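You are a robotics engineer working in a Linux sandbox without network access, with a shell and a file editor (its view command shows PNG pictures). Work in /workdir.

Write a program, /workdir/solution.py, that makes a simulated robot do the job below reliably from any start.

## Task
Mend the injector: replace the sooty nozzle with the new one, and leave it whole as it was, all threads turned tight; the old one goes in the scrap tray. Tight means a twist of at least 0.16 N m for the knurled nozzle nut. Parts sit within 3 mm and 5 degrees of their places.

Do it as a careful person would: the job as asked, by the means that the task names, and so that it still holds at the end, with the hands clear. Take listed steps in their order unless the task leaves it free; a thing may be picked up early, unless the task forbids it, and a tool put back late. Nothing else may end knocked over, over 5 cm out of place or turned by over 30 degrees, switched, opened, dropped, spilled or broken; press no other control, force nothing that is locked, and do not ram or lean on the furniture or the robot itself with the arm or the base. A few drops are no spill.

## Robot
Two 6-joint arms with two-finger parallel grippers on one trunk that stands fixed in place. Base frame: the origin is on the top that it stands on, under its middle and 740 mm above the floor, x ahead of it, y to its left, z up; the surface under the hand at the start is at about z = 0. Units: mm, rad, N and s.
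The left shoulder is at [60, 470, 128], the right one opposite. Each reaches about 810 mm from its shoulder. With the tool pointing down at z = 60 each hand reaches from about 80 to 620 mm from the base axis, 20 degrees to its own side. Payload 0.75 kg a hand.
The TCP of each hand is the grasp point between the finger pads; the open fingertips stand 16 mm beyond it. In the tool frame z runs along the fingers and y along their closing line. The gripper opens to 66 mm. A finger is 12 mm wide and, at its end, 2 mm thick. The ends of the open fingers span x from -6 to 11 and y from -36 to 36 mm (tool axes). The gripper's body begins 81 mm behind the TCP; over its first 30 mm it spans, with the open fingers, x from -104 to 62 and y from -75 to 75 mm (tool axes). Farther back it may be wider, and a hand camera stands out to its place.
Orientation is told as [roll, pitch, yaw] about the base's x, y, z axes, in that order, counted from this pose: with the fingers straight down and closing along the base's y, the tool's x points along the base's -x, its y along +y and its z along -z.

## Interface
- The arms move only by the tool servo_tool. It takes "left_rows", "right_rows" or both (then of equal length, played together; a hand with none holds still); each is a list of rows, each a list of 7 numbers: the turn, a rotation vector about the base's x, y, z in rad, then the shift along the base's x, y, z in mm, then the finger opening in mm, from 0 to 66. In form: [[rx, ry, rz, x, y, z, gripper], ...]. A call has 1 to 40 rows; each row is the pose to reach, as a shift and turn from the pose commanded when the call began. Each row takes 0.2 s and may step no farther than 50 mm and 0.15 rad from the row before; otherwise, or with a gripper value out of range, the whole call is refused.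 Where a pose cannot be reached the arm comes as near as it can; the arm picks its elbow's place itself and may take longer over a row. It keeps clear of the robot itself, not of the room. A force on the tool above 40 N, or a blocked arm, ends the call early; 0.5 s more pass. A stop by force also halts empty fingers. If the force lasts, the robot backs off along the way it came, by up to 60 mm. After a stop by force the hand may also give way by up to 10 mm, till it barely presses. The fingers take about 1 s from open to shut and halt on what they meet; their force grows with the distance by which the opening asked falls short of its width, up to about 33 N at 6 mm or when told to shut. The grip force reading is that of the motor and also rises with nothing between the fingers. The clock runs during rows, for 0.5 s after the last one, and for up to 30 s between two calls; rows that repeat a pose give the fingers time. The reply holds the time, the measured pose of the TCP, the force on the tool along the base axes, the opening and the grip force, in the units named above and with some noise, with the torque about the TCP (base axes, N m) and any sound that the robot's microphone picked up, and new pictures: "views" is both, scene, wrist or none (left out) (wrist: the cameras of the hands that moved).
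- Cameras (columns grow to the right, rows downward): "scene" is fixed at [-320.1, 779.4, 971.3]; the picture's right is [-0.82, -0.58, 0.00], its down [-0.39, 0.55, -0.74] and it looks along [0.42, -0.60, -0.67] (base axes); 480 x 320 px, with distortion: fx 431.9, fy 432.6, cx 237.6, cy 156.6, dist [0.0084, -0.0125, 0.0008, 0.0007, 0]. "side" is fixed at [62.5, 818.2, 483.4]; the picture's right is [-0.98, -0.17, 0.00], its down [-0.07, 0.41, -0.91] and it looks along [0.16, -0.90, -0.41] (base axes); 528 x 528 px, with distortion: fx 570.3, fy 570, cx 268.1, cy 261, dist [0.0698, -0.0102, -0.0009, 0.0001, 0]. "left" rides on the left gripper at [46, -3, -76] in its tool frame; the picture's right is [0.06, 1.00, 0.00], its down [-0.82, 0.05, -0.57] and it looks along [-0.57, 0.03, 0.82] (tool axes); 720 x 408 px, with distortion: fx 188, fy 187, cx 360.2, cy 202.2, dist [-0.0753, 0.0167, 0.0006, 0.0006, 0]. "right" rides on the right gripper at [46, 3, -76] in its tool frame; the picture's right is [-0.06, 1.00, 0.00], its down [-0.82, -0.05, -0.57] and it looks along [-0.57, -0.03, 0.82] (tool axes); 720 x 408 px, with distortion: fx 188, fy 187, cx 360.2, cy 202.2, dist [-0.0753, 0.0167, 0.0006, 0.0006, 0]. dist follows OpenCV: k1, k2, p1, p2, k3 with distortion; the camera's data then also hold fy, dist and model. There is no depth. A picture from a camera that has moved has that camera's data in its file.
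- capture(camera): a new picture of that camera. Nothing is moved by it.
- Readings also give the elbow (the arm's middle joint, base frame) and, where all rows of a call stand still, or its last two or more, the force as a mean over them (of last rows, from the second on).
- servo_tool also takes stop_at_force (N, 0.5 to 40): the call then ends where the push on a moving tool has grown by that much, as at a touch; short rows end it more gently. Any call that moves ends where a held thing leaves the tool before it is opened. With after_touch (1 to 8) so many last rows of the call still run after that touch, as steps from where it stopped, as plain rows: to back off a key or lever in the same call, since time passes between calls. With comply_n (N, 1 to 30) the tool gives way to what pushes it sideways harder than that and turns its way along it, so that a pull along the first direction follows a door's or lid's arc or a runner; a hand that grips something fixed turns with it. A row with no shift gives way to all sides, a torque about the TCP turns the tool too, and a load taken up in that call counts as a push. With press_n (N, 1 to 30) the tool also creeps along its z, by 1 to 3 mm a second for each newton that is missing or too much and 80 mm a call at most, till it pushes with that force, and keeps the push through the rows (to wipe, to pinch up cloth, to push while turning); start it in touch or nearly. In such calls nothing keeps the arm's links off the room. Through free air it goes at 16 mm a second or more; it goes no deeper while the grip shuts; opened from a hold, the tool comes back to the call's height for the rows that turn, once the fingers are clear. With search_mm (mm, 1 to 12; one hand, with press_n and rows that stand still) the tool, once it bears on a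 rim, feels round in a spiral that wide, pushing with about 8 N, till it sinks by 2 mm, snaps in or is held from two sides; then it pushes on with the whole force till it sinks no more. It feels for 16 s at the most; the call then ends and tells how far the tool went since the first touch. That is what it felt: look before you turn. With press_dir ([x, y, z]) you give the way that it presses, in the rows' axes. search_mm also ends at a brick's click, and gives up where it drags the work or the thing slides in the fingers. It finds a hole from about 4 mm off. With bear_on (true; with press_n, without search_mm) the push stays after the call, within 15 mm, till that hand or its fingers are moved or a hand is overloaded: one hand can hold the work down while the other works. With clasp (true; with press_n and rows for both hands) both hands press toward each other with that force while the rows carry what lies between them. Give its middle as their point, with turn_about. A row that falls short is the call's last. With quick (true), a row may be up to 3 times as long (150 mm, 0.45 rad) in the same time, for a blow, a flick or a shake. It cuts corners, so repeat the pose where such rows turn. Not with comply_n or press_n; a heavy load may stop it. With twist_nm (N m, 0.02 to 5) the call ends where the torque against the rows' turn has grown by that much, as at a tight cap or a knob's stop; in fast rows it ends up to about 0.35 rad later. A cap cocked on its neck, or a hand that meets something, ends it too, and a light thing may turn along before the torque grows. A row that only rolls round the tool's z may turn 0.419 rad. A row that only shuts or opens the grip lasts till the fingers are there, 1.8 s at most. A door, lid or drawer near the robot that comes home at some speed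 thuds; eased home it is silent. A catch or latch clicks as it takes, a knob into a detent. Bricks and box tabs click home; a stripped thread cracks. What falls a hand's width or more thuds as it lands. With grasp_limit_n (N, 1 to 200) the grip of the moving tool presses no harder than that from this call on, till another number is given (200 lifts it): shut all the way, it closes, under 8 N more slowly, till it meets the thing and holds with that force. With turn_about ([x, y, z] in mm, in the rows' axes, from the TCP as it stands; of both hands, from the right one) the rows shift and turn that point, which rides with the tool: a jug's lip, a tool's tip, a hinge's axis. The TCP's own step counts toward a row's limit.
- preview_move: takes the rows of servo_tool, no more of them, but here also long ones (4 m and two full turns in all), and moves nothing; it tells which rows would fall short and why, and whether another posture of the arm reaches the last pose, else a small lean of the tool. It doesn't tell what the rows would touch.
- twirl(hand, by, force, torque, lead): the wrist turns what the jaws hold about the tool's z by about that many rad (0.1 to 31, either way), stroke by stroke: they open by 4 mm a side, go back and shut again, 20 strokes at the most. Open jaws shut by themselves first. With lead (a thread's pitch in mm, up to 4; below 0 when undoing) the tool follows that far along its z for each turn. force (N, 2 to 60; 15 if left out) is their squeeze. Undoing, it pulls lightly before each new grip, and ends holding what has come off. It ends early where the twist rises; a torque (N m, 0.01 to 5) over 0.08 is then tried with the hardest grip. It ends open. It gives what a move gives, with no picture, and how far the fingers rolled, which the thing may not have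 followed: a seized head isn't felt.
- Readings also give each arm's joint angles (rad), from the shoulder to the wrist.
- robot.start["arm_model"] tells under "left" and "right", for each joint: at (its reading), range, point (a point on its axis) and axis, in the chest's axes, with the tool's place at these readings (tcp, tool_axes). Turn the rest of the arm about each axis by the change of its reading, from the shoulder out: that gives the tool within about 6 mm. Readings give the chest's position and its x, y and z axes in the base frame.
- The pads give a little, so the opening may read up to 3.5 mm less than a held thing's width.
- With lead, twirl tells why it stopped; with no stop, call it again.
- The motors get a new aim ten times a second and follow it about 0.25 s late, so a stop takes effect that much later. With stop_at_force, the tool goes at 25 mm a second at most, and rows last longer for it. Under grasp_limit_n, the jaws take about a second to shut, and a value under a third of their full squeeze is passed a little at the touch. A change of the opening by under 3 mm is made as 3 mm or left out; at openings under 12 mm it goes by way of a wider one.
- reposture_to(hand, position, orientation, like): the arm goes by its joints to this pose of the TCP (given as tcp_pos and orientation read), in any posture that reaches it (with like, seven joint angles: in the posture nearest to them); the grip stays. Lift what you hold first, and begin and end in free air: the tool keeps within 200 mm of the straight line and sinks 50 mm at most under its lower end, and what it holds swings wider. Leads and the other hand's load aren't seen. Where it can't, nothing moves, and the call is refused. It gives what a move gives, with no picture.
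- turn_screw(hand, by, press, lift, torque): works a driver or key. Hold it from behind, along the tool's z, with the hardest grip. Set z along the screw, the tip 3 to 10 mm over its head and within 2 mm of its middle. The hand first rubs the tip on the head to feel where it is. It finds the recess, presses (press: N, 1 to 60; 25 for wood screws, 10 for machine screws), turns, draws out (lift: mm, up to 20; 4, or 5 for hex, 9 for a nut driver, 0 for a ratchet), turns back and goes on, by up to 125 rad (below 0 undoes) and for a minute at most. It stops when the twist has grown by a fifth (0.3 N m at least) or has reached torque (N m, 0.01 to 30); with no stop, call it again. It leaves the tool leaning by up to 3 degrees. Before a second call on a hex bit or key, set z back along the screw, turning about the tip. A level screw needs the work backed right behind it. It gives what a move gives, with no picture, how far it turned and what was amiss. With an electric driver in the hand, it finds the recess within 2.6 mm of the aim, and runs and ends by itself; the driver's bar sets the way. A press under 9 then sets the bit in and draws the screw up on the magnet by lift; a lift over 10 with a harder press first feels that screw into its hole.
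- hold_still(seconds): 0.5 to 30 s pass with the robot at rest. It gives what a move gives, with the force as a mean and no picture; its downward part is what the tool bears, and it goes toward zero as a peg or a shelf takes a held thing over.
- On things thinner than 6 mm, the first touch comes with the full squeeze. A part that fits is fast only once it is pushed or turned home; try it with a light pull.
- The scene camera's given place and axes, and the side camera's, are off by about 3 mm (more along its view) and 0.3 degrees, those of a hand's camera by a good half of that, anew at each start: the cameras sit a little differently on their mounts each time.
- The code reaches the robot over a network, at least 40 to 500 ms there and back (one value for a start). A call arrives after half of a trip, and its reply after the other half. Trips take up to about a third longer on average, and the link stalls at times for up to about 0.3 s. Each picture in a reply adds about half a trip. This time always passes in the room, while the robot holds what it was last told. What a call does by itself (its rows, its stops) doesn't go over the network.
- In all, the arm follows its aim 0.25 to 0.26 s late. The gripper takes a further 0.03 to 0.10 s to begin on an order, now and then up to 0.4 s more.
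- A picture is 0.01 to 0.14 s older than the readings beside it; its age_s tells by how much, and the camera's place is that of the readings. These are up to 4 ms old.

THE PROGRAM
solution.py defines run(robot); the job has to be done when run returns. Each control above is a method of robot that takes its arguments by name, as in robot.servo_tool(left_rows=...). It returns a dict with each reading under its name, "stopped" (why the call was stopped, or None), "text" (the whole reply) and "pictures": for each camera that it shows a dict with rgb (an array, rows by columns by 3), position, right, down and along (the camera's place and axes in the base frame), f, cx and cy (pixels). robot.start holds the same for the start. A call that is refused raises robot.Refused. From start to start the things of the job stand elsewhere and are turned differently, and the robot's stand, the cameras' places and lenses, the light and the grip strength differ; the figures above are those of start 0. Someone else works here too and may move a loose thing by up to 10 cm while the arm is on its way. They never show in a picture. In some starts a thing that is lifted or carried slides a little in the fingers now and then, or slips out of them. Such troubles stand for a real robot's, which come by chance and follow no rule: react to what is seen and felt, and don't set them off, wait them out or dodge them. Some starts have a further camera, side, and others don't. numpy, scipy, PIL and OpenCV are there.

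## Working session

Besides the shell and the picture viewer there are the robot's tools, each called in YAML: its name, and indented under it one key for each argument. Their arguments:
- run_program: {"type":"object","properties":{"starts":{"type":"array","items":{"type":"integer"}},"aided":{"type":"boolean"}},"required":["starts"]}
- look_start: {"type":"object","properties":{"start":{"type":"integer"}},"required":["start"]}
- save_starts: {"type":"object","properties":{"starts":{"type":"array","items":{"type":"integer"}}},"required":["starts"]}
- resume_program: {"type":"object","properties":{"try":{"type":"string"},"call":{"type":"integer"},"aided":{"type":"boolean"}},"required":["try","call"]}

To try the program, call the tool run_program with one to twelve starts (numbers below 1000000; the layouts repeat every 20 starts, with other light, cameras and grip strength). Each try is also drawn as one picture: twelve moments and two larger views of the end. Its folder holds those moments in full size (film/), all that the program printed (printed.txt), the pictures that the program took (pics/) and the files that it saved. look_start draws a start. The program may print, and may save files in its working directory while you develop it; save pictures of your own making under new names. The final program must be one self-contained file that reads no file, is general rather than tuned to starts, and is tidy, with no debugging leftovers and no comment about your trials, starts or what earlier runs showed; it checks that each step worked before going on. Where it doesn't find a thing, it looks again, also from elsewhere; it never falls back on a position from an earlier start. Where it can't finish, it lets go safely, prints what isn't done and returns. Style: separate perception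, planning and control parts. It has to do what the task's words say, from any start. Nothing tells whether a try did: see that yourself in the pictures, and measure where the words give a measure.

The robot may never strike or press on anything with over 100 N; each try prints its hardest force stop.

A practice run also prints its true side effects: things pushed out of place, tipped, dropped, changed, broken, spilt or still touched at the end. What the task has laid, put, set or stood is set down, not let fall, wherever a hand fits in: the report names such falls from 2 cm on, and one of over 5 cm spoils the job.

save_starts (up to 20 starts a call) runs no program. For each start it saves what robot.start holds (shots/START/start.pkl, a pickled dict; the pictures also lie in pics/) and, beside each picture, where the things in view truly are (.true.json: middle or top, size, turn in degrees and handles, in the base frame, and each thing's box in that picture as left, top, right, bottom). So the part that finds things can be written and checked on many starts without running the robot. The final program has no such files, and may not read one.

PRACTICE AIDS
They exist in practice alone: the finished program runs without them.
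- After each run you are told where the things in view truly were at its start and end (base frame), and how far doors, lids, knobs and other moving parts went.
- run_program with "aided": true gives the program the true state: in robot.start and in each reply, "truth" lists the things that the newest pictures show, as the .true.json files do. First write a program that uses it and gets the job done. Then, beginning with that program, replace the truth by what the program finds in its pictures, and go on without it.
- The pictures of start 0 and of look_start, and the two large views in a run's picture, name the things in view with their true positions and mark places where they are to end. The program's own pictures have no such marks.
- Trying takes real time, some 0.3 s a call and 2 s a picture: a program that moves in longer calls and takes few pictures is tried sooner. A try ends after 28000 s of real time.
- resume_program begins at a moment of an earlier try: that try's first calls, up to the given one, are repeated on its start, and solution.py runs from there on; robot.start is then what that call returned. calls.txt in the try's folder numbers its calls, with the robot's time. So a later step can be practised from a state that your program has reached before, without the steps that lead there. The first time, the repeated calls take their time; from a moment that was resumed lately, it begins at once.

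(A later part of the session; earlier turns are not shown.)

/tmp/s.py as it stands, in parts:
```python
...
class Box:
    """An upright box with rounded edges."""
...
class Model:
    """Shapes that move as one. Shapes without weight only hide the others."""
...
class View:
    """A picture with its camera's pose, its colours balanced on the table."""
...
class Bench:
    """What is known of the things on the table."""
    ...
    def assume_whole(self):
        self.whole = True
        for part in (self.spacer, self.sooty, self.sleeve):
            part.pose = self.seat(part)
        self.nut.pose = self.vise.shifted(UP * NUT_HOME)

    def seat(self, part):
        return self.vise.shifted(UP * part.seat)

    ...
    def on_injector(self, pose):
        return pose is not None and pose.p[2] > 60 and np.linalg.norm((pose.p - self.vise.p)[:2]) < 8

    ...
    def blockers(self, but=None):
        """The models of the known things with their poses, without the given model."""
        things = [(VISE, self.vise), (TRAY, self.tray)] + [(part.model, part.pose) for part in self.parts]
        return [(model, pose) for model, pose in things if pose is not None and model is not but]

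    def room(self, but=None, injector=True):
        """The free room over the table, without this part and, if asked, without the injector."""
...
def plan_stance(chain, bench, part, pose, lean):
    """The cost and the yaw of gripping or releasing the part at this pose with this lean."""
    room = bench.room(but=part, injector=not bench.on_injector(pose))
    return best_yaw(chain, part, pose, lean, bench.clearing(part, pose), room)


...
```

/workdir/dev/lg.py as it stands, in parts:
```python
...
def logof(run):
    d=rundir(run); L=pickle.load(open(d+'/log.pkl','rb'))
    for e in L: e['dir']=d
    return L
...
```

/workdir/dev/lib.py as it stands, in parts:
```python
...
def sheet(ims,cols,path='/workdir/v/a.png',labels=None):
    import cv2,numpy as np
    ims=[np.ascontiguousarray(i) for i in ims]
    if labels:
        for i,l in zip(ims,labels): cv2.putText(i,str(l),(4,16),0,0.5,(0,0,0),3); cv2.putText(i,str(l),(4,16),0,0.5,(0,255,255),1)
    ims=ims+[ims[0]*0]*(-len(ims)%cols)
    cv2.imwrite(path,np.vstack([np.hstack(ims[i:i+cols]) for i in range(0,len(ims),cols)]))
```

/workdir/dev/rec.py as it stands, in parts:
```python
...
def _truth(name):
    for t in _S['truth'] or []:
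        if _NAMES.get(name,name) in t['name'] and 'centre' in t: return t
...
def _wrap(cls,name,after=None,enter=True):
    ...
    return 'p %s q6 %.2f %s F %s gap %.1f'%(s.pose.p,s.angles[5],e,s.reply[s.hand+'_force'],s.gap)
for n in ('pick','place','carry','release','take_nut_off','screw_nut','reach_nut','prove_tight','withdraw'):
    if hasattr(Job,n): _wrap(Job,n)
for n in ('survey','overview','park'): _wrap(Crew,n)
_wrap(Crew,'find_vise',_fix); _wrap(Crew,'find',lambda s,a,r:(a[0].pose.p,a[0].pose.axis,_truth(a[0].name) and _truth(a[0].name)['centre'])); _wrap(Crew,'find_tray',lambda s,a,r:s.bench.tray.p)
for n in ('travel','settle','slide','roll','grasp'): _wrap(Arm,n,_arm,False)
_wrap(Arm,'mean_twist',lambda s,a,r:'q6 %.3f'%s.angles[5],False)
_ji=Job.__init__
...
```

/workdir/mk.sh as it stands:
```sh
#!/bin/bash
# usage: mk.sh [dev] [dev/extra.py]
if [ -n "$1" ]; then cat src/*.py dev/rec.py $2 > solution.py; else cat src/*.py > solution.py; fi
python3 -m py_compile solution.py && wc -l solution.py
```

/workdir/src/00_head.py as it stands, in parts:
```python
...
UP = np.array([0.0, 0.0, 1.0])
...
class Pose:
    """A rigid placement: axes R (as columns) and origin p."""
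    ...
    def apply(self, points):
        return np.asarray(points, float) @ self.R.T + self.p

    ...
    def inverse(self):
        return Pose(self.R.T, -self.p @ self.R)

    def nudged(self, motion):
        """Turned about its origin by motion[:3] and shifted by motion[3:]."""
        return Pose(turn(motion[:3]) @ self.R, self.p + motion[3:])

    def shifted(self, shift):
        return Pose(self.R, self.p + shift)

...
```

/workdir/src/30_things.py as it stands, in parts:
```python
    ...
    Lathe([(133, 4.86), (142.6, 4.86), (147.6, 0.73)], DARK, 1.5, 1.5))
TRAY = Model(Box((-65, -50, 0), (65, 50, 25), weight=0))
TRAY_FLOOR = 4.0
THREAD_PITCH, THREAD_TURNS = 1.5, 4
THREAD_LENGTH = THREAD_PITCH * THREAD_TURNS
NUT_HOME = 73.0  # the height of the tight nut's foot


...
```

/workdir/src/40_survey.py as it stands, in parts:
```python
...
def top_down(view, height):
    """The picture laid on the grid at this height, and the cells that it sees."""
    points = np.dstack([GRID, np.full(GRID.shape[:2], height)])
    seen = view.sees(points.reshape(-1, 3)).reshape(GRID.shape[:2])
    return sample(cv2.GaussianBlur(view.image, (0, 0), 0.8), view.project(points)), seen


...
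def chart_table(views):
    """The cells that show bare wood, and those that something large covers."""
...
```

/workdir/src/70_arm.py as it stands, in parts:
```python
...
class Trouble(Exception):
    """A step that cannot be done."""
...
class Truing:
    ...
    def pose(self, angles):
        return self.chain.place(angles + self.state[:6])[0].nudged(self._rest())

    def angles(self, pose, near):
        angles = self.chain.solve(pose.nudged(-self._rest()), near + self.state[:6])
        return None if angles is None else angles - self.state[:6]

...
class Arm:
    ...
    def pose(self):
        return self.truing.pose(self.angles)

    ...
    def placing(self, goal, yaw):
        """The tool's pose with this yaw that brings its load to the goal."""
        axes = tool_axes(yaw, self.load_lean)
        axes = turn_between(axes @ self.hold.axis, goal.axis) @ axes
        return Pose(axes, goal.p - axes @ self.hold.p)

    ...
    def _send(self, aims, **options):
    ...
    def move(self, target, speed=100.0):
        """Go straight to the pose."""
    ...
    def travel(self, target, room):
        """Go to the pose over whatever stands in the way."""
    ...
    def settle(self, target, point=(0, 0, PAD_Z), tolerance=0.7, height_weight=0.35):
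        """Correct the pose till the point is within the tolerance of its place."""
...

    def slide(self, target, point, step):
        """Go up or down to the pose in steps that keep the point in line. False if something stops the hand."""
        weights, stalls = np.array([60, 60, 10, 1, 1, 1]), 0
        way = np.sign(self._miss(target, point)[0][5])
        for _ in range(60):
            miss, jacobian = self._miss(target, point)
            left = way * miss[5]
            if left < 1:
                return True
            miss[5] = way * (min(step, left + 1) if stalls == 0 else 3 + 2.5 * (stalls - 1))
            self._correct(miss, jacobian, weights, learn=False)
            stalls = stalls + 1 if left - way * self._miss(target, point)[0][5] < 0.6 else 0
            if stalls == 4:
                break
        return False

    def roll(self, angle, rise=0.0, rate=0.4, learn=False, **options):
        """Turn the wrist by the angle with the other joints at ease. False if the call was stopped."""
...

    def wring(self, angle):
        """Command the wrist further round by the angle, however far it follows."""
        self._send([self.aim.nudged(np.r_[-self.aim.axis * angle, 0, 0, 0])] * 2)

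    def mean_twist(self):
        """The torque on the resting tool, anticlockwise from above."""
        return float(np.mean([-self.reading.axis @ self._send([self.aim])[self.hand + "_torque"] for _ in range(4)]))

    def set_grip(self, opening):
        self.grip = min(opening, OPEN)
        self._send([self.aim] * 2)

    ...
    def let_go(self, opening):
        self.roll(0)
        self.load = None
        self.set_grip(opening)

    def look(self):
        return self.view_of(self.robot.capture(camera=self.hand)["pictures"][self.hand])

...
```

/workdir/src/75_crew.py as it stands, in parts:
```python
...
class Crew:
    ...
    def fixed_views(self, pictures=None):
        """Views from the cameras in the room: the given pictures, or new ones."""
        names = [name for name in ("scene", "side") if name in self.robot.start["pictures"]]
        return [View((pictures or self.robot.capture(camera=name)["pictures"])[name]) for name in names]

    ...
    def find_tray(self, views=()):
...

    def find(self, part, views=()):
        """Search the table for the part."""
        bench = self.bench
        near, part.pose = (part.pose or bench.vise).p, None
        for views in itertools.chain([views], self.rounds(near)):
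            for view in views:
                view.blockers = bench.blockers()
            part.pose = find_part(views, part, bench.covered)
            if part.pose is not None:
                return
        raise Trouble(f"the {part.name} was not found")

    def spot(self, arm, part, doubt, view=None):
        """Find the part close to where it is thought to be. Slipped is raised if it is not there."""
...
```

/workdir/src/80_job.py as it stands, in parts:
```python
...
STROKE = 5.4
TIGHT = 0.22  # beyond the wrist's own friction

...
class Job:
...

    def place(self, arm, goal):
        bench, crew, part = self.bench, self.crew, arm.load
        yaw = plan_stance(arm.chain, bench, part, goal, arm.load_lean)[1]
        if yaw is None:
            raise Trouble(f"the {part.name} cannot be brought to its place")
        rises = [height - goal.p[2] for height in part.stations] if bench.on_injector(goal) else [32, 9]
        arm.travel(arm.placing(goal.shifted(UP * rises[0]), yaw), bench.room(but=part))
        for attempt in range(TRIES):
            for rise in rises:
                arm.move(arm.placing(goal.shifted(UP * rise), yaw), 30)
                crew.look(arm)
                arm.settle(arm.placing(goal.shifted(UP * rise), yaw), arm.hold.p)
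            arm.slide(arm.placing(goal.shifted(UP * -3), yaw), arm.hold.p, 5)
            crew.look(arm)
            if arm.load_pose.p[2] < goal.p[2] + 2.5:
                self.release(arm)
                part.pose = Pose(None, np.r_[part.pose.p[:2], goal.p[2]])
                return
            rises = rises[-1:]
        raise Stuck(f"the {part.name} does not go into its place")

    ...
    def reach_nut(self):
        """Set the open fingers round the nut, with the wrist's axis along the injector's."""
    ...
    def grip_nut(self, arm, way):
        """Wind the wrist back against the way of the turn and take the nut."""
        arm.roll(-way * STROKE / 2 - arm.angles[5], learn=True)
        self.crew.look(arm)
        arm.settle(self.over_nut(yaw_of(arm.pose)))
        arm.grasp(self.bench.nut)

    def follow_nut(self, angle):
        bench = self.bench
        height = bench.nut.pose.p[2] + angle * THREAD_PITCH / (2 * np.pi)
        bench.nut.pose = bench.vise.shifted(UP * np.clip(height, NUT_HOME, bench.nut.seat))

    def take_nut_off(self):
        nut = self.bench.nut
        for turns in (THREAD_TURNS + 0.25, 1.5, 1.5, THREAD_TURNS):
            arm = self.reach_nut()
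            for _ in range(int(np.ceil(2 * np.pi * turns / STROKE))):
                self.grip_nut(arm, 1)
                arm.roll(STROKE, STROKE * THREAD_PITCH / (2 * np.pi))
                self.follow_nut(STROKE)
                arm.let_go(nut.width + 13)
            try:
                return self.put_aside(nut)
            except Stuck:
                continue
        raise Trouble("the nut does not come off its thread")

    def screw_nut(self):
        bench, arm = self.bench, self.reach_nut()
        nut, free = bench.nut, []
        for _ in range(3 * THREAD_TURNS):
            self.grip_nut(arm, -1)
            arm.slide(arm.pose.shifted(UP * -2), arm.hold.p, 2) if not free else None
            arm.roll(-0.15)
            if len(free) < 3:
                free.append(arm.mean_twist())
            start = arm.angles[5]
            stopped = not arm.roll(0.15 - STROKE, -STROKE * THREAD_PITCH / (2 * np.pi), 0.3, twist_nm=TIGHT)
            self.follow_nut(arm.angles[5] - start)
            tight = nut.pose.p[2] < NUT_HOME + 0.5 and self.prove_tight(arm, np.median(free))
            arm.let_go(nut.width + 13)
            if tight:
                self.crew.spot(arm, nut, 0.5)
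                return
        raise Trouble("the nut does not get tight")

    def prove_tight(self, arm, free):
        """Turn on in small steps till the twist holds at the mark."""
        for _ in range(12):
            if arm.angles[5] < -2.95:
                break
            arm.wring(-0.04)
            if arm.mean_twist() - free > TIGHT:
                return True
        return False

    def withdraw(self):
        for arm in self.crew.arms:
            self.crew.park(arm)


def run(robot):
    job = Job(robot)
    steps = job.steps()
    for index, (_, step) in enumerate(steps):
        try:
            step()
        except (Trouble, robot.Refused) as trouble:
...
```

View /workdir/runs/018_start0/film.png

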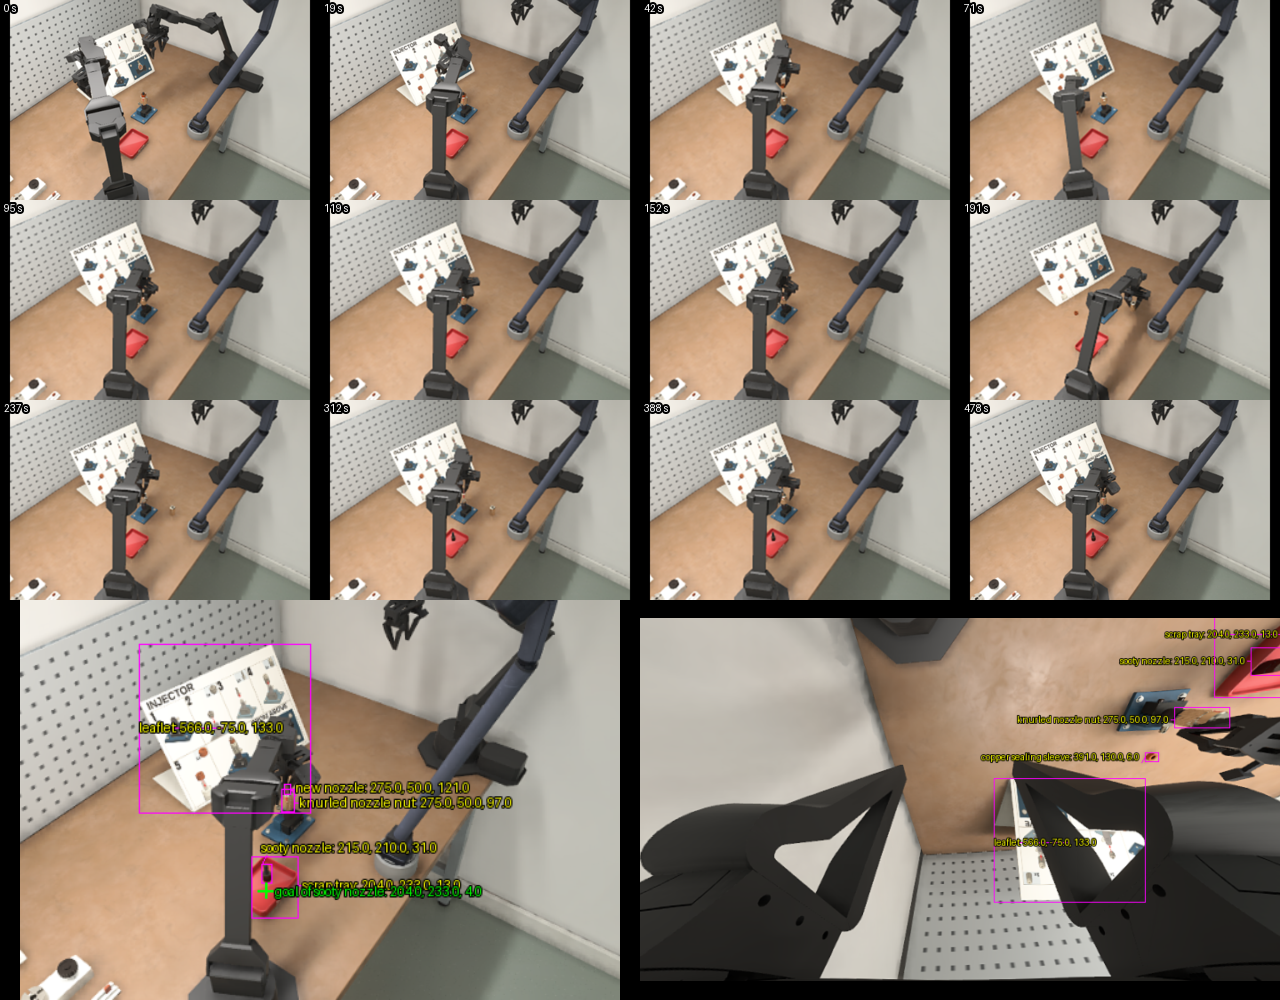

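```bash
cd /workdir && python3 - <<'E'
p='/workdir/src/30_things.py'; s=open(p).read()
s=s.replace('''TRAY = Model(Box((-65, -50, 0), (65, 50, 25), weight=0))
TRAY_FLOOR = 4.0
''','''TRAY_FLOOR = 4.0
TRAY = Model(Box((-65, -50, 0), (65, 50, TRAY_FLOOR - 1), weight=0),
             *(Box((x, -50, 0), (x + 5, 50, 25), weight=0) for x in (-65, 60)),
             *(Box((-65, y, 0), (65, y + 5, 25), weight=0) for y in (-50, 45)))
''')
open(p,'w').write(s)
p='/workdir/src/70_arm.py'; s=open(p).read()
s=s.replace('''    def slide(self, target, point, step):
        """Go up or down to the pose in steps that keep the point in line. False if something stops the hand."""
''','''    def slide(self, target, point, step, slack=0.0):
        """Go up or down to the pose in steps that keep the point in line.

        False if something stops the hand; within the slack of the end it gives way sooner.
        """
''')
s=s.replace("            if stalls == 4:\n","            if stalls == (2 if left < slack else 4):\n")
open(p,'w').write(s)
p='/workdir/src/75_crew.py'; s=open(p).read()
s=s.replace('''    def find(self, part, views=()):''','''    def watch_tray(self, view):
        """Take the tray's place from this view and the fixed cameras."""
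        views = [view] + self.fixed_views()
        for view in views:
            view.blockers = self.bench.blockers(but=TRAY)
        self.bench.tray = find_tray(views) or self.bench.tray

    def find(self, part, views=()):''')
open(p,'w').write(s)
p='/workdir/src/80_job.py'; s=open(p).read()
s=s.replace('''    def place(self, arm, goal):
        bench, crew, part = self.bench, self.crew, arm.load
''','''    def place(self, arm, goal):
        bench, crew, part = self.bench, self.crew, arm.load
        if part is bench.sooty:
            yaw = plan_stance(arm.chain, bench, part, goal, arm.load_lean)[1]
            arm.travel(arm.placing(goal.shifted(UP * 70), yaw), bench.room(but=part))
            crew.watch_tray(crew.look(arm))
            goal = Pose(None, self.bench.tray.apply(UP * TRAY_FLOOR))
        tolerance = 0.7 if bench.on_injector(goal) else 2.0
''')
s=s.replace("arm.settle(arm.placing(goal.shifted(UP * rise), yaw), arm.hold.p)","arm.settle(arm.placing(goal.shifted(UP * rise), yaw), arm.hold.p, tolerance)")
s=s.replace("arm.hold.p, 5)","arm.hold.p, 5, 4.5)")
old=s[s.index('    def screw_nut'):s.index('    def withdraw')]
new='''    def screw_nut(self):
        arm, nut = self.reach_nut(), self.bench.nut
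        friction = self.run_nut_down(arm)
        for _ in range(2 * THREAD_TURNS):
            self.grip_nut(arm, -1)
            tight = self.tighten(arm, friction)
            arm.let_go(nut.width + 13)
            if tight:
                arm.move(arm.pose.shifted(UP * 45), 50)
                self.crew.spot(arm, nut, 0.5)
                return
        raise Trouble("the nut does not get tight")

    def run_nut_down(self, arm):
        """Turn the nut briskly to just short of its seat. Returns the twist that the free wrist needs."""
        nut, twists = self.bench.nut, []
        count = int(np.ceil(2 * np.pi * FREE_TURNS / STROKE))
        angle = 2 * np.pi * FREE_TURNS / count
        for stroke in range(count):
            self.grip_nut(arm, -1)
            if stroke == 0:
                arm.slide(arm.pose.shifted(UP * -2), arm.hold.p, 2)
            arm.roll(-0.15)
            free = arm.roll(0.15 - angle, -angle * LEAD, 0.3, twist_nm=0.12)
            self.follow_nut(arm.angles[5] - STROKE / 2)
            twists += [arm.mean_twist()] if free else []
            arm.let_go(nut.width + 13)
            if not free:
                break
        return max(twists, default=0.1)

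    def tighten(self, arm, friction):
        """Turn in small steps till the twist is at the mark. False if a new grip is needed first."""
        start, twist = arm.pose.p, 0.0
        while twist < TIGHT and arm.angles[5] > -STROKE / 2 and np.linalg.norm((arm.pose.p - start)[:2]) < 2.5:
            twist = arm.wring(-0.04 if twist > 0.06 else -0.15) - friction
            if twist > 0.06:
                twist = arm.mean_twist() - friction
        self.follow_nut(arm.angles[5] - STROKE / 2)
        return twist >= TIGHT

'''
s=s.replace(old,new)
s=s.replace("TIGHT = 0.22","FREE_TURNS = THREAD_TURNS - 0.25\nLEAD = THREAD_PITCH / (2 * np.pi)\nTIGHT = 0.22")
s=s.replace("angle * THREAD_PITCH / (2 * np.pi)","angle * LEAD").replace("STROKE * THREAD_PITCH / (2 * np.pi)","STROKE * LEAD")
open(p,'w').write(s)
p='/workdir/src/70_arm.py'; s=open(p).read()
old=s[s.index('    def wring'):s.index('    def set_grip')]
new='''    def wring(self, angle):
        """Command the wrist further round by the angle. Returns the torque on the tool, anticlockwise from above."""
        reply = self._send([self.aim.nudged(np.r_[-self.aim.axis * angle, 0, 0, 0])])
        return float(-self.reading.axis @ reply[self.hand + "_torque"])

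    def mean_twist(self):
        return float(np.mean([self.wring(0) for _ in range(3)]))

'''
s=s.replace(old,new); open(p,'w').write(s)
p='/workdir/dev/rec.py'; s=open(p).read()
s=s.replace("'prove_tight',","'tighten','run_nut_down',").replace("_wrap(Arm,'mean_twist',lambda s,a,r:'q6 %.3f'%s.angles[5],False)","_wrap(Arm,'mean_twist',lambda s,a,r:'q6 %.3f p %s'%(s.angles[5],s.pose.p),False); _wrap(Crew,'watch_tray',lambda s,a,r:(s.bench.tray.p-_S['off'],_truth('scrap tray') and _truth('scrap tray')['centre']),False)").replace("'survey','overview','park'","'survey','overview'")
open(p,'w').write(s)
E
./mk.sh dev
```

```text
1862 solution.py
```

run_program:
  starts: [0,1,2,3]
  aided: true

```text
start 0: the program ran to its end; ended at 297 s after 190 calls; force stops 0; side effects: none; picture: runs/019_start0/film.png
truly, at the start (base frame, mm): new nozzle middle [330.0, -35.0, 27.0], turned -24.0 degrees; copper sealing sleeve middle [275.0, 50.0, 127.0], turned -90.0 degrees; knurled nozzle nut middle [275.0, 50.0, 97.0], turned -90.0 degrees; sooty nozzle middle [275.0, 50.0, 121.0], turned -90.0 degrees; scrap top [203.0, 234.0, 4.0], turned -89.0 degrees; scrap tray middle [203.0, 234.0, 13.0], turned -89.0 degrees; leaflet middle [566.0, -75.0, 133.0], turned -100.0 degrees; pump vane middle [290.0, 593.0, 16.0], turned -90.0 degrees; drive gear middle [370.0, 614.0, 29.0], turned -90.0 degrees
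truly, at the end (base frame, mm): nozzle spacer middle [275.0, 50.0, 90.0], turned -90.0 degrees; new nozzle middle [330.0, -35.0, 27.0], turned -24.0 degrees; copper sealing sleeve middle [391.0, 129.0, 6.0], turned -73.0 degrees; knurled nozzle nut middle [51.0, 163.0, 15.0], turned 174.0 degrees; sooty nozzle middle [275.0, 50.0, 121.0], turned -90.0 degrees; scrap top [205.0, 241.0, 4.0], turned -91.0 degrees; leaflet middle [574.0, -77.0, 133.0], turned -102.0 degrees; scrap tray middle [205.0, 241.0, 13.0], turned -91.0 degrees
188 travel Slipped('the nut left the fingers')
208 pick Slipped('the nut is not in its place')
231 pick Slipped('the nut is not in its place')
256 pick Slipped('the nut is not in its place')
280 pick Slipped('the nut is not in its place')
296 carry Trouble('no hand can carry the nut')
Stopped: no hand can carry the nut. Not done: take the nut off; put the sooty nozzle in the scrap tray; put the new nozzle on; put the nut on; turn the nut tight; put the sleeve on; take the hands away.
time 296 calls 190 pics 60 cpu 34

start 1: the program ran to its end; ended at 566 s after 430 calls; force stops 0; side effects: none; picture: runs/019_start1/film.png
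truly, at the start (base frame, mm): new nozzle middle [194.0, 6.0, 27.0], turned -108.0 degrees; copper sealing sleeve middle [275.0, 50.0, 127.0], turned -90.0 degrees; knurled nozzle nut middle [275.0, 50.0, 97.0], turned -90.0 degrees; sooty nozzle middle [275.0, 50.0, 121.0], turned -90.0 degrees; scrap top [250.0, 230.0, 4.0], turned -76.0 degrees; scrap tray middle [250.0, 230.0, 13.0], turned -76.0 degrees; leaflet middle [552.0, -55.0, 133.0], turned -81.0 degrees; drive gear middle [370.0, 614.0, 29.0], turned -90.0 degrees; pump vane middle [290.0, 593.0, 16.0], turned -90.0 degrees; pump vane middle [290.0, 631.0, 16.0], turned -90.0 degrees; shaft rack middle [370.0, 650.0, 13.0], turned -90.0 degrees; brass thumb nut middle [220.0, 620.0, 8.0], turned -90.0 degrees; vane rack middle [290.0, 650.0, 6.0], turned -90.0 degrees; pump rotor middle [370.0, 686.0, 26.0], turned -90.0 degrees
truly, at the end (base frame, mm): nozzle spacer middle [275.0, 50.0, 90.0], turned -90.0 degrees; new nozzle middle [275.0, 50.0, 121.0], turned 172.0 degrees; copper sealing sleeve middle [274.0, 51.0, 127.0], turned -79.0 degrees; knurled nozzle nut middle [275.0, 50.0, 97.0], turned 7.0 degrees; sooty nozzle middle [252.0, 258.0, 31.0], turned -100.0 degrees; scrap top [250.0, 230.0, 4.0], turned -76.0 degrees; scrap tray middle [250.0, 230.0, 13.0], turned -76.0 degrees; drive gear middle [370.0, 614.0, 29.0], turned -90.0 degrees; shaft rack middle [370.0, 650.0, 13.0], turned -90.0 degrees
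The injector is mended.
time 566 calls 430 pics 73 cpu 25

start 2: the program ran to its end; ended at 265 s after 147 calls; force stops 0; side effects: ij worn is still touched; picture: runs/019_start2/film.png
truly, at the start (base frame, mm): new nozzle middle [318.0, -87.0, 27.0], turned 16.0 degrees; copper sealing sleeve middle [175.0, -50.0, 127.0], turned -90.0 degrees; knurled nozzle nut middle [175.0, -50.0, 97.0], turned -90.0 degrees; sooty nozzle middle [175.0, -50.0, 121.0], turned -90.0 degrees; scrap top [202.0, 125.0, 4.0], turned -51.0 degrees; scrap tray middle [202.0, 125.0, 13.0], turned -51.0 degrees; leaflet middle [484.0, -45.0, 133.0], turned -94.0 degrees
truly, at the end (base frame, mm): nozzle spacer middle [175.0, -50.0, 90.0], turned -90.0 degrees; new nozzle middle [318.0, -87.0, 27.0], turned 16.0 degrees; copper sealing sleeve middle [209.0, -184.0, 6.0], turned -127.0 degrees; knurled nozzle nut middle [124.0, -181.0, 24.0], turned 66.0 degrees; sooty nozzle middle [176.0, -50.0, 167.0], turned -91.0 degrees; scrap top [202.0, 125.0, 4.0], turned -51.0 degrees; scrap tray middle [202.0, 125.0, 13.0], turned -51.0 degrees; drive gear middle [270.0, 514.0, 29.0], turned -90.0 degrees; leaflet middle [484.0, -45.0, 133.0], turned -94.0 degrees; pump vane middle [190.0, 493.0, 16.0], turned -90.0 degrees; pump vane middle [190.0, 531.0, 16.0], turned -90.0 degrees; pump rotor middle [270.0, 586.0, 26.0], turned -90.0 degrees; shaft rack middle [270.0, 550.0, 13.0], turned -90.0 degrees; vane rack middle [190.0, 550.0, 6.0], turned -90.0 degrees; brass thumb nut middle [120.0, 520.0, 8.0], turned -90.0 degrees
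264 travel Trouble('the right hand has no way to [208. 105. 114.]')
Stopped: the right hand has no way to [208. 105. 114.]. Not done: put the sooty nozzle in the scrap tray; put the new nozzle on; put the nut on; turn the nut tight; put the sleeve on; take the hands away.
time 264 calls 147 pics 33 cpu 16

start 3: the program ran to its end; ended at 302 s after 232 calls; force stops 0; side effects: none; picture: runs/019_start3/film.png
truly, at the start (base frame, mm): new nozzle middle [132.0, -80.0, 27.0], turned 127.0 degrees; copper sealing sleeve middle [225.0, -50.0, 127.0], turned -90.0 degrees; knurled nozzle nut middle [225.0, -50.0, 97.0], turned -90.0 degrees; sooty nozzle middle [225.0, -50.0, 121.0], turned -90.0 degrees; scrap top [164.0, 110.0, 4.0], turned -110.0 degrees; leaflet middle [467.0, -71.0, 133.0], turned -70.0 degrees; scrap tray middle [164.0, 110.0, 13.0], turned -110.0 degrees
truly, at the end (base frame, mm): nozzle spacer middle [225.0, -50.0, 90.0], turned -90.0 degrees; new nozzle middle [225.0, -50.0, 121.0], turned 125.0 degrees; copper sealing sleeve middle [261.0, -185.0, 6.0], turned -117.0 degrees; knurled nozzle nut middle [153.0, -135.0, 15.0], turned -180.0 degrees; sooty nozzle middle [160.0, 137.0, 31.0], turned -75.0 degrees; scrap top [164.0, 110.0, 4.0], turned -110.0 degrees; leaflet middle [467.0, -71.0, 133.0], turned -70.0 degrees; drive gear middle [320.0, 514.0, 29.0], turned -90.0 degrees; pump vane middle [240.0, 493.0, 16.0], turned -90.0 degrees; pump vane middle [240.0, 531.0, 16.0], turned -90.0 degrees; brass thumb nut middle [170.0, 520.0, 8.0], turned -90.0 degrees; vane rack middle [240.0, 550.0, 6.0], turned -90.0 degrees; pump rotor middle [320.0, 586.0, 26.0], turned -90.0 degrees; shaft rack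 middle [320.0, 550.0, 13.0], turned -90.0 degrees; scrap tray middle [164.0, 110.0, 13.0], turned -110.0 degrees
294 travel Slipped('the nut left the fingers')
302 carry Trouble('no hand can carry the nut')
Stopped: no hand can carry the nut. Not done: put the nut on; turn the nut tight; put the sleeve on; take the hands away.
time 302 calls 232 pics 58 cpu 25
```

```bash
cd /workdir && t(){ sed 's/  */ /g' | cut -c1-${1:-170}; }; grep -B9 -A45 -m1 '!!' runs/019_start0/trace.txt | t 210; echo; grep -B8 -A3 -m1 '!!' runs/019_start3/trace.txt | t 210; grep -A18 '> tighten' runs/019_start1/trace.txt | t; grep -E 'mean_twist|tray' runs/019_start1/trace.txt | head -9 | t
```

```text
 162 c102 #67 true_on vise sup 0.90 n 118 d [0. 0. 0.1] [ 0.1 -0. -0. ] 
 162 c102 #68 spot nut sup 0.75 n 108 d [-0. -0. 0.1] [-0.1 0.1 -0. ] foot [268.1 51.2 78.8] err [ 0.7 -0.8 -0.2] tilt 0.2/0
 164 c103 < grasp 1 calls None p [268. 51.8 111.7] q6 0.01 F [-0.6, 3.1, 5.6] gap 27.8
 183 c121 < slide 18 calls 1.00 p [268.2 50.7 189.7] q6 0.01 miss [-0.2 1. -0. ] [-0.2 0.1 -0.2] F [-1.0, 1.3, -7.3] gap 27.8
 183 c122 #69 true_on vise sup 0.91 n 139 d [-0.4 -0.6 0. ] [-0.1 0.1 -0.1] 
 183 c122 #70 true_hold nut sup 0.81 n 85 d [ 0. -0. 0.2] [0.1 0.1 0. ] foot [268.6 50.8 156.6] err [ 0.2 -1.5 -1.4] tilt 0.6/0
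 183 c122 > place left [154.1 -30.3 0. ]
 188 c124 STOP stopped in row 7 (left hand): the held thing left the tool; the commanded pose is now the measured one
 188 c124 TEXT heard: thud
 188 c124 !! travel Slipped('the nut left the fingers')
 188 c124 > find nut
 188 c124 > overview left 
 192 c125 < travel 1 calls None p [257.5 50. 212.4] q6 1.14 miss [ 1.1 0.8 -7.2] [ 0.2 0.7 -0.1] F [7.3, -17.5, 5.4] gap 65.5
 192 c126 #72 true_on vise sup 0.88 n 186 d [-0.9 -0.3 -0.2] [-0. 0.2 -0.1] 
 194 c127 < travel 1 calls None p [197.9 51.9 216.3] q6 1.16 miss [-1. -1.1 -1.4] [-0.3 0.4 0.2] F [0.4, -3.5, 3.7] gap 65.5
 194 c128 #74 true_on vise sup 0.93 n 188 d [ 0.3 -1.1 0.2] [-0.1 -0. -0.1] 
 197 c129 < travel 1 calls None p [319.2 51.4 213.1] q6 1.13 miss [ 1.2 -0.5 1.9] [ 0.3 -0.6 0.1] F [7.5, -16.9, 6.0] gap 65.5
 197 c130 #76 true_on vise sup 0.95 n 65 d [-0.5 0.8 0.3] [ 0.1 0.1 -0.1] 
 199 c131 < travel 1 calls None p [369.4 52.4 240.5] q6 1.16 miss [ 0.9 -1.5 -1.2] [-0.2 -0.2 -0.1] F [-5.6, 12.8, -4.7] gap 65.5
 199 c132 #78 true_on vise sup 0.00 n 0 d [0. 0. 0.] [0. 0. 0.] 
 199 c134 < find 10 calls None (array([ 46.9, 184.6, -0. ]), array([0., 0., 1.]), [51.0, 163.0, 15.0])
 199 c134 > pick left nut 0.00 -1.62
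 208 c136 < travel 2 calls None p [ 47.8 185. 80.4] q6 -0.02 miss [-0.9 -0.5 -0.4] [-0.3 -0.2 0.4] F [-1.0, -0.1, 4.7] gap 52.5
 208 c137 #102 true_on vise sup 0.00 n 0 d [0. 0. 0.] [0. 0. 0.] 
 208 c137 #103 spot nut sup 0.30 n 133 d [-1. -1. -0.5] [ 0.1 -0. -0. ] foot [ 46. 183.6 -0.5] err [ 2.5 18.6 8.5] tilt 0.1/90
 208 c137 !! pick Slipped('the nut is not in its place')
 208 c137 > find nut
 208 c137 > overview left 
 213 c138 < travel 1 calls None p [167.7 185.1 205.7] q6 1.21 miss [-2.7 -0.4 -0.5] [ 0.1 0.2 -0. ] F [-0.1, -2.2, -6.3] gap 65.5
 213 c139 #105 true_on vise sup 0.88 n 85 d [-0.9 1. -2.2] [ 0.2 0.2 -0. ] 
 215 c140 < travel 1 calls None p [105.4 185.4 213.1] q6 1.20 miss [-2.1 -0.7 1.9] [-0.7 0.2 -0.1] F [-0.8, 1.3, 1.8] gap 65.5
 215 c141 #107 true_on vise sup 0.89 n 62 d [-0.6 0.2 -0.8] [ 0. 0.1 -0. ] 
 218 c142 < travel 1 calls None p [224.5 183.7 215. ] q6 1.25 miss [ 2.2 1. -0. ] [ 0.2 -0.7 0.2] F [1.8, -8.0, 1.8] gap 65.5
 218 c143 #109 true_on vise sup 0.88 n 160 d [-0.4 0.4 -1. ] [0.1 0.1 0.1] 
 220 c144 < travel 1 calls None p [276.1 183.1 236. ] q6 1.32 miss [0.6 1.6 3.3] [-0.4 -0.4 -0. ] F [-1.2, 5.8, -0.6] gap 65.5
 220 c145 #111 true_on vise sup 0.90 n 34 d [-0.6 0.2 -0.2] [ 0. 0.1 -0. ] 
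 220 c147 < find 10 calls None (array([289.3, 79.7, -0. ]), array([0., 0., 1.]), [51.0, 163.0, 15.0])
 220 c147 > pick left nut 0.00 -2.24
 231 c149 < travel 2 calls None p [289.9 80.4 81.2] q6 -1.21 miss [-0.6 -0.7 -1.2] [-0. -0.2 0.3] F [0.1, -2.1, 5.8] gap 52.5
 231 c150 #140 true_on vise sup 0.88 n 94 d [ 0.6 0.1 -0.4] [ 0.1 -0.2 0. ] 
 231 c150 #141 spot nut sup 0.24 n 116 d [-6.7 -4.4 0.8] [-0. -0.1 -0. ] foot [282.6 75.3 0.8] err [239.1 -89.6 9.8] tilt 0.1/90
 231 c150 !! pick Slipped('the nut is not in its place')
 231 c150 > find nut
 231 c150 > overview left 
 240 c152 < travel 2 calls None p [280.3 79.9 206.6] q6 1.06 miss [-1. -0.1 -1.4] [-0.1 0.5 -0.2] F [0.5, 0.5, -6.0] gap 65.5
 240 c153 #143 true_on vise sup 0.91 n 168 d [-0.9 0.4 -0.1] [0.1 0.2 0. ] 
 242 c154 < travel 1 calls None p [217.7 80.1 214.3] q6 1.09 miss [-0.1 -0.3 0.7] [-0.1 0.3 -0.1] F [-3.5, 4.4, -2.1] gap 65.5
 242 c155 #145 true_on vise sup 0.91 n 170 d [-0.4 -0.6 -0. ] [-0.1 0.1 -0.1] 
 245 c156 < travel 1 calls None p [341.6 76.8 216.6] q6 1.06 miss [-0.6 3. -1.6] [ 0.7 -0.1 0.4] F [1.5, -3.0, 5.0] gap 65.5
 245 c157 #147 true_on vise sup 0.97 n 44 d [0.4 0.6 0.1] [ 0.1 -0.1 0. ] 
 247 c158 < travel 1 calls None p [388.2 82.3 237.4] q6 1.11 miss [ 2.8 -2.4 2. ] [-0.7 -0.7 -0.2] F [2.8, -4.5, -2.0] gap 65.5
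 247 c159 #149 true_on vise sup 0.00 n 0 d [0. 0. 0.] [0. 0. 0.] 
 247 c161 < find 11 calls None (array([491.2, 91.2, 0. ]), array([0., 0., 1.]), [51.0, 163.0, 15.0])
 247 c161 > pick left nut 0.52 -0.52
 253 c162 < travel 1 calls None p [485.4 93.2 78.4] q6 0.36 miss [1.4 0.5 0.3] [ 0. 0. -0.] F [-1.9, 0.8, 3.7] gap 52.5

 287 c217 < settle 4 calls None p [ 198.8 -182.6 32.1] q6 -1.02 miss [-0.3 -0.6 0.7] [-0. -0.1 0.1] F [-3.8, -8.6, -0.1] gap 53.2
 287 c218 #134 true_on vise sup 0.00 n 0 d [0. 0. 0.] [0. 0. 0.] 
 287 c218 #135 spot nut sup 0.71 n 129 d [ 0.1 -0. -0.2] [-0. -0.1 -0. ] foot [ 198.6 -183.2 -0.4] err [ 8.1 -3.2 -0.4] tilt 0.1/0
 289 c219 < grasp 1 calls None p [ 199.6 -182. 32.3] q6 -1.03 F [-2.0, -6.2, 1.9] gap 27.9
 291 c221 #136 true_on vise sup 0.74 n 62 d [-0.3 -0.3 -0.5] [-0.1 0.1 -0.1] 
 291 c221 #137 true_hold nut sup 0.69 n 82 d [-0.7 -0.2 -0.2] [-0.2 0.2 0. ] foot [ 198.3 -181.5 48.8] err [ 7.7 -2.6 -0.2] tilt 0.3/0
 291 c221 > place right [243.6 -49. 79. ]
 294 c222 STOP stopped in row 6 (right hand): the held thing left the tool; the commanded pose is now the measured one
 294 c222 !! travel Slipped('the nut left the fingers')
 294 c222 > find nut
 294 c222 > overview right 
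 295 c223 < travel 1 calls None p [ 189.1 -178.3 207.8] q6 -1.18 miss [-0.8 -3.2 -2.6] [-0.8 0.2 -0. ] F [1.1, 0.8, -6.8] gap 65.6
 475 c348 > tighten left 0.08
 487 c362 < mean_twist 3 calls 0.15 q6 1.062 p [282.1 49.7 106.1]
 490 c366 < mean_twist 3 calls 0.18 q6 1.025 p [282.1 49.7 106.1]
 494 c370 < mean_twist 3 calls 0.21 q6 0.990 p [282. 49.7 106. ]
 498 c374 < mean_twist 3 calls 0.24 q6 0.949 p [282. 49.6 106. ]
 501 c378 < mean_twist 3 calls 0.24 q6 0.914 p [282. 49.5 106.1]
 504 c382 < mean_twist 3 calls 0.27 q6 0.874 p [282. 49.5 106.1]
 508 c386 < mean_twist 3 calls 0.32 q6 0.836 p [282. 49.5 106.1]
 509 c387 < roll 1 calls 1.00 p [282. 49.5 106.1] q6 0.84 F [0.0, -1.0, 0.2] gap 28.2
 512 c390 #149 true_on vise sup 0.89 n 159 d [ 0.2 0.1 -0.4] [0. 0. 0.1] 
 512 c390 #150 spot nut sup 0.63 n 104 d [ 0.6 -0.2 0.6] [-0.1 -0. -0. ] foot [281.8 49.2 73.6] err [ 0.5 -0.2 0.6] tilt 0.1/0
 512 c390 > carry sleeve 
 512 c390 > pick left sleeve 0.00 -1.54
 521 c393 < travel 3 calls None p [149.4 91. 50.1] q6 -0.21 miss [-1. -1.3 3. ] [-0.6 -0. -0. ] F [0.6, -3.0, 4.7] gap 45.1
 521 c394 #151 true_on vise sup 0.76 n 62 d [0.3 0.4 0.4] [ 0. -0.1 0.1] 
 521 c394 #152 spot sleeve sup 0.68 n 113 d [-0.6 -1.9 -0.3] [ 0.1 0.1 -0. ] foot [147.8 90.3 -0.7] err [-1.5 -8.1 -0.7] tilt 0.1/0
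 523 c396 #153 true_on vise sup 0.82 n 52 d [0.1 0.4 0.2] [ 0. -0. 0.1] 
 523 c396 #154 spot sleeve sup 0.61 n 115 d [0.1 0.3 0.6] [0.1 0. 0. ] foot [147.9 90.6 -0. ] err [-1.4 -7.9 -0. ] tilt 0.1/0
 528 c400 < settle 3 calls None p [147.8 88.4 17.2] q6 -0.20 miss [ 0.2 -0.3 0.3] [-0.4 -0.1 -0. ] F [-2.1, 9.2, 1.4] gap 45.1
 19 c13 > find_tray 
 19 c13 < find_tray 0 calls None [248. 256. 0.]
 234 c166 < watch_tray 2 calls None (array([241.7, 256.5, 0. ]), [250.0, 230.0, 13.0])
 392 c293 < mean_twist 3 calls 0.08 q6 -2.002 p [281.8 50.1 110. ]
 416 c310 < mean_twist 3 calls 0.07 q6 -1.985 p [282.5 49.9 109.3]
 432 c321 < mean_twist 3 calls 0.05 q6 -1.990 p [280.9 49.9 108.6]
 448 c331 < mean_twist 3 calls 0.06 q6 -1.998 p [280.7 49.8 107.9]
 466 c342 < mean_twist 3 calls 0.03 q6 -1.997 p [282.5 50. 106.1]
 487 c362 < mean_twist 3 calls 0.15 q6 1.062 p [282.1 49.7 106.1]
```

View /workdir/runs/019_start0/film.png

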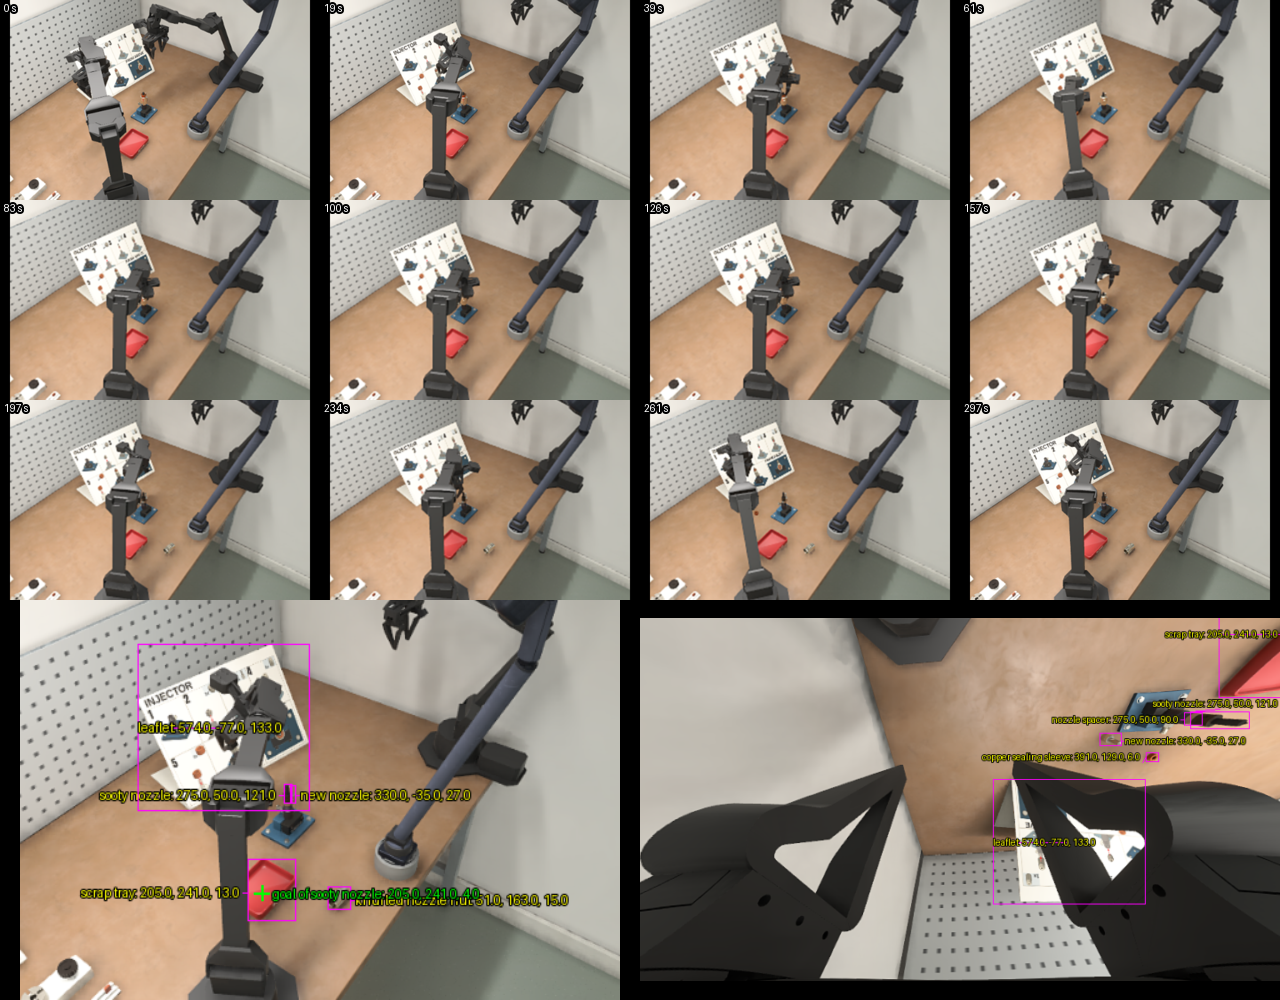

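```bash
cd /workdir && cat > dev/t3.py <<'E'
from lg import *
def survey_views(L):
    es=[e for e in L if e['who']=='true_on'][:4]; vs=[view(e) for e in es]
    for e,v in zip(es,vs):
        if e['support']>0.5 and e['count']>40: v.pose=Pose(*e['expected'])@Pose(*e['fit']).inverse()@v.pose
    return vs,Pose(*es[0]['expected'])
if __name__=='__main__':
  ims=[]
  for r in sys.argv[1:]:
    L=logof(r); vs,vise=survey_views(L); n=[e for e in L if e['who']=='true_on'][3]['n'][0]
    import json
    for f in sorted(glob.glob(L[0]['dir']+'/pics/*_s*.png')):
        if n+1<int(f.split('/')[-1][:3])<=n+3:
            m=[e for e in L if e['n']==(0,f[:-4].split('_')[-1])]
            if m: vs.append(View(dict(m[0]['meta'],rgb=cv2.imread(f)[...,::-1].copy())))
    b=Bench(); b.vise=vise; b.assume_whole()
    for v in vs: v.blockers=b.blockers()
    b.tray=find_tray(vs); print(r,len(vs),b.tray.p,[ (np.round(x.p) if x else None) for x in [find_tray([v]) for v in vs]])
    for v in vs: v.blockers=b.blockers()
    bare,cov=chart_table(vs)
    im=np.zeros((*bare.shape,3),np.uint8); im[bare]=(80,140,190); im[cov]=(255,255,255)
    c,seen=top_down(vs[0],0); a=np.uint8(np.clip(c[...,::-1]*255,0,255))*seen[...,None]
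    c,seen=top_down(vs[2],0); a2=np.uint8(np.clip(c[...,::-1]*255,0,255))*seen[...,None]
    c,seen=top_down(vs[4],0); a3=np.uint8(np.clip(c[...,::-1]*255,0,255))*seen[...,None]
    ims+=[x[::-1,::-1] for x in (im,a,a2,a3)]
  sheet(ims,4)
E
cd dev && python3 t3.py 019_start0 019_start1 019_start2 019_start3
```

```text
Traceback (most recent call last):
  File "/workdir/dev/t3.py", line 10, in <module>
    L=logof(r); vs,vise=survey_views(L); n=[e for e in L if e['who']=='true_on'][3]['n'][0]
                        ~~~~~~~~~~~~^^^
  File "/workdir/dev/t3.py", line 3, in survey_views
    es=[e for e in L if e['who']=='true_on'][:4]; vs=[view(e) for e in es]
                                                      ~~~~^^^
  File "/workdir/dev/lg.py", line 20, in view
    v=View(dict(e['meta'],rgb=rgb(e)),Pose(*e['cam']))
                              ~~~^^^
  File "/workdir/dev/lg.py", line 17, in rgb
    f=glob.glob(e['dir']+'/pics/%03d_%s.png'%(n+1 if n else 0,c))[0]
      ~~~~~~~~~~~~~~~~~~~~~~~~~~~~~~~~~~~~~~~~~~~~~~~~~~~~~~~~~~~^^^
IndexError: list index out of range
```

View /workdir/v/a.png

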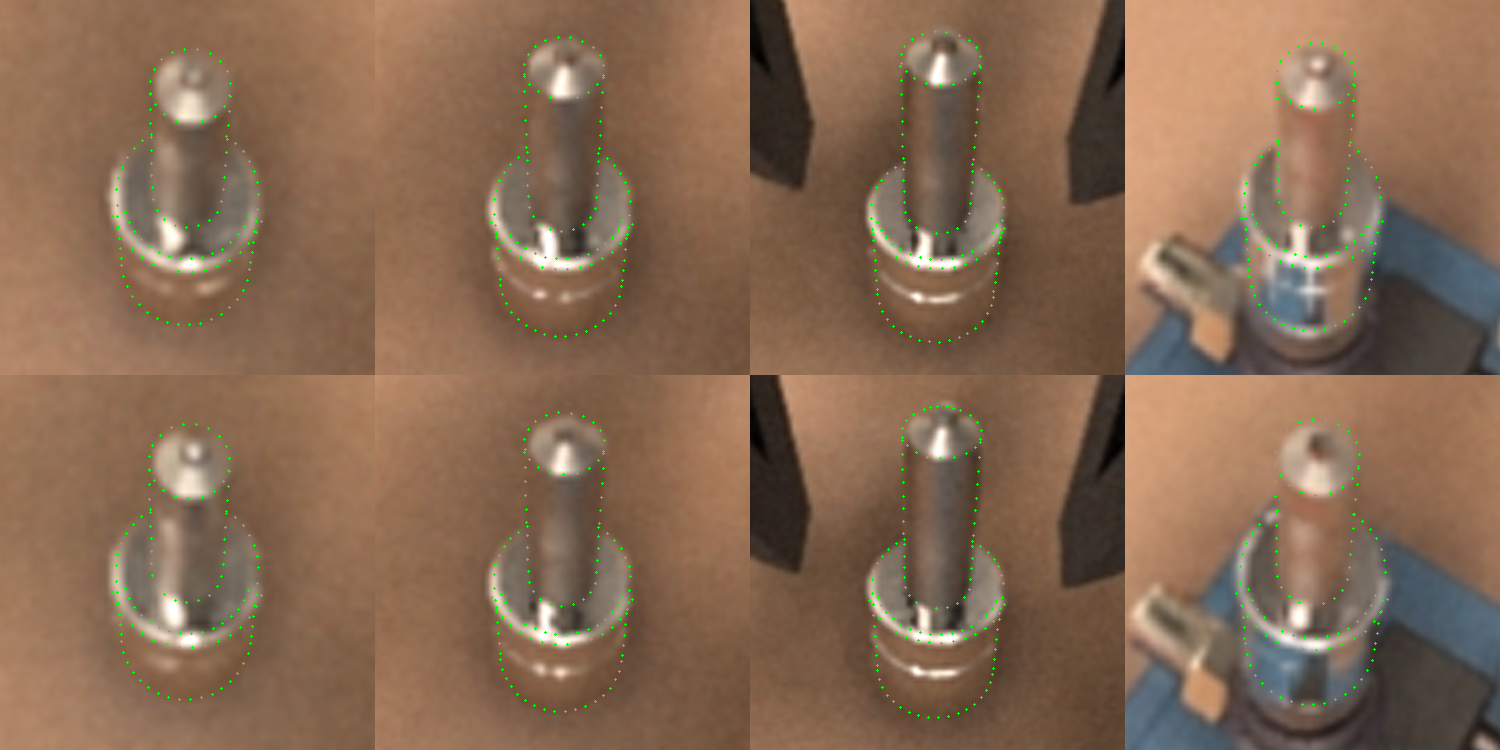

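```bash
cd /workdir && ls runs/019_start0/pics | grep png | tr '\n' ' '; grep -n capture runs/019_start0/calls.txt | head -12 | cut -d: -f2 | tr '\n' ';'; du -sh runs/019_start0; ls runs/019_start0
```

```text
000_left.png 000_right.png 000_scene.png 000_side.png 004_left.png 007_left.png 009_left.png 012_left.png 014_left.png 015_scene.png 016_side.png 020_left.png 022_left.png 029_left.png 039_left.png 045_left.png 050_left.png 056_left.png 061_left.png 066_left.png 070_left.png 080_left.png 092_left.png 101_left.png 110_left.png 122_left.png 124_left.png 126_left.png 148_left.png 153_left.png 155_left.png 158_left.png 160_left.png 161_scene.png 162_side.png 165_left.png 168_left.png 170_left.png 172_left.png 174_left.png 175_scene.png 176_side.png 179_left.png 183_left.png 185_left.png 187_left.png 190_left.png 191_scene.png 192_side.png 194_left.png 196_left.png 200_left.png 202_left.png 204_left.png 206_left.png 207_scene.png 208_side.png 211_left.png 215_left.png 217_left.png 219_left.png 221_left.png 222_scene.png 223_side.png 3 9.3 s capture;5 11.3 s capture;7 13.5 s capture;9 16.3 s capture;11 18.6 s capture;12 18.9 s capture;13 19.2 s capture;16 28.1 s capture;18 30.7 s capture;24 36.9 s capture;32 45.3 s capture;37 53.6 s capture;29M	runs/019_start0
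calls.txt
film
film.png
log.pkl
pics
printed.txt
solution.py
trace.txt
```

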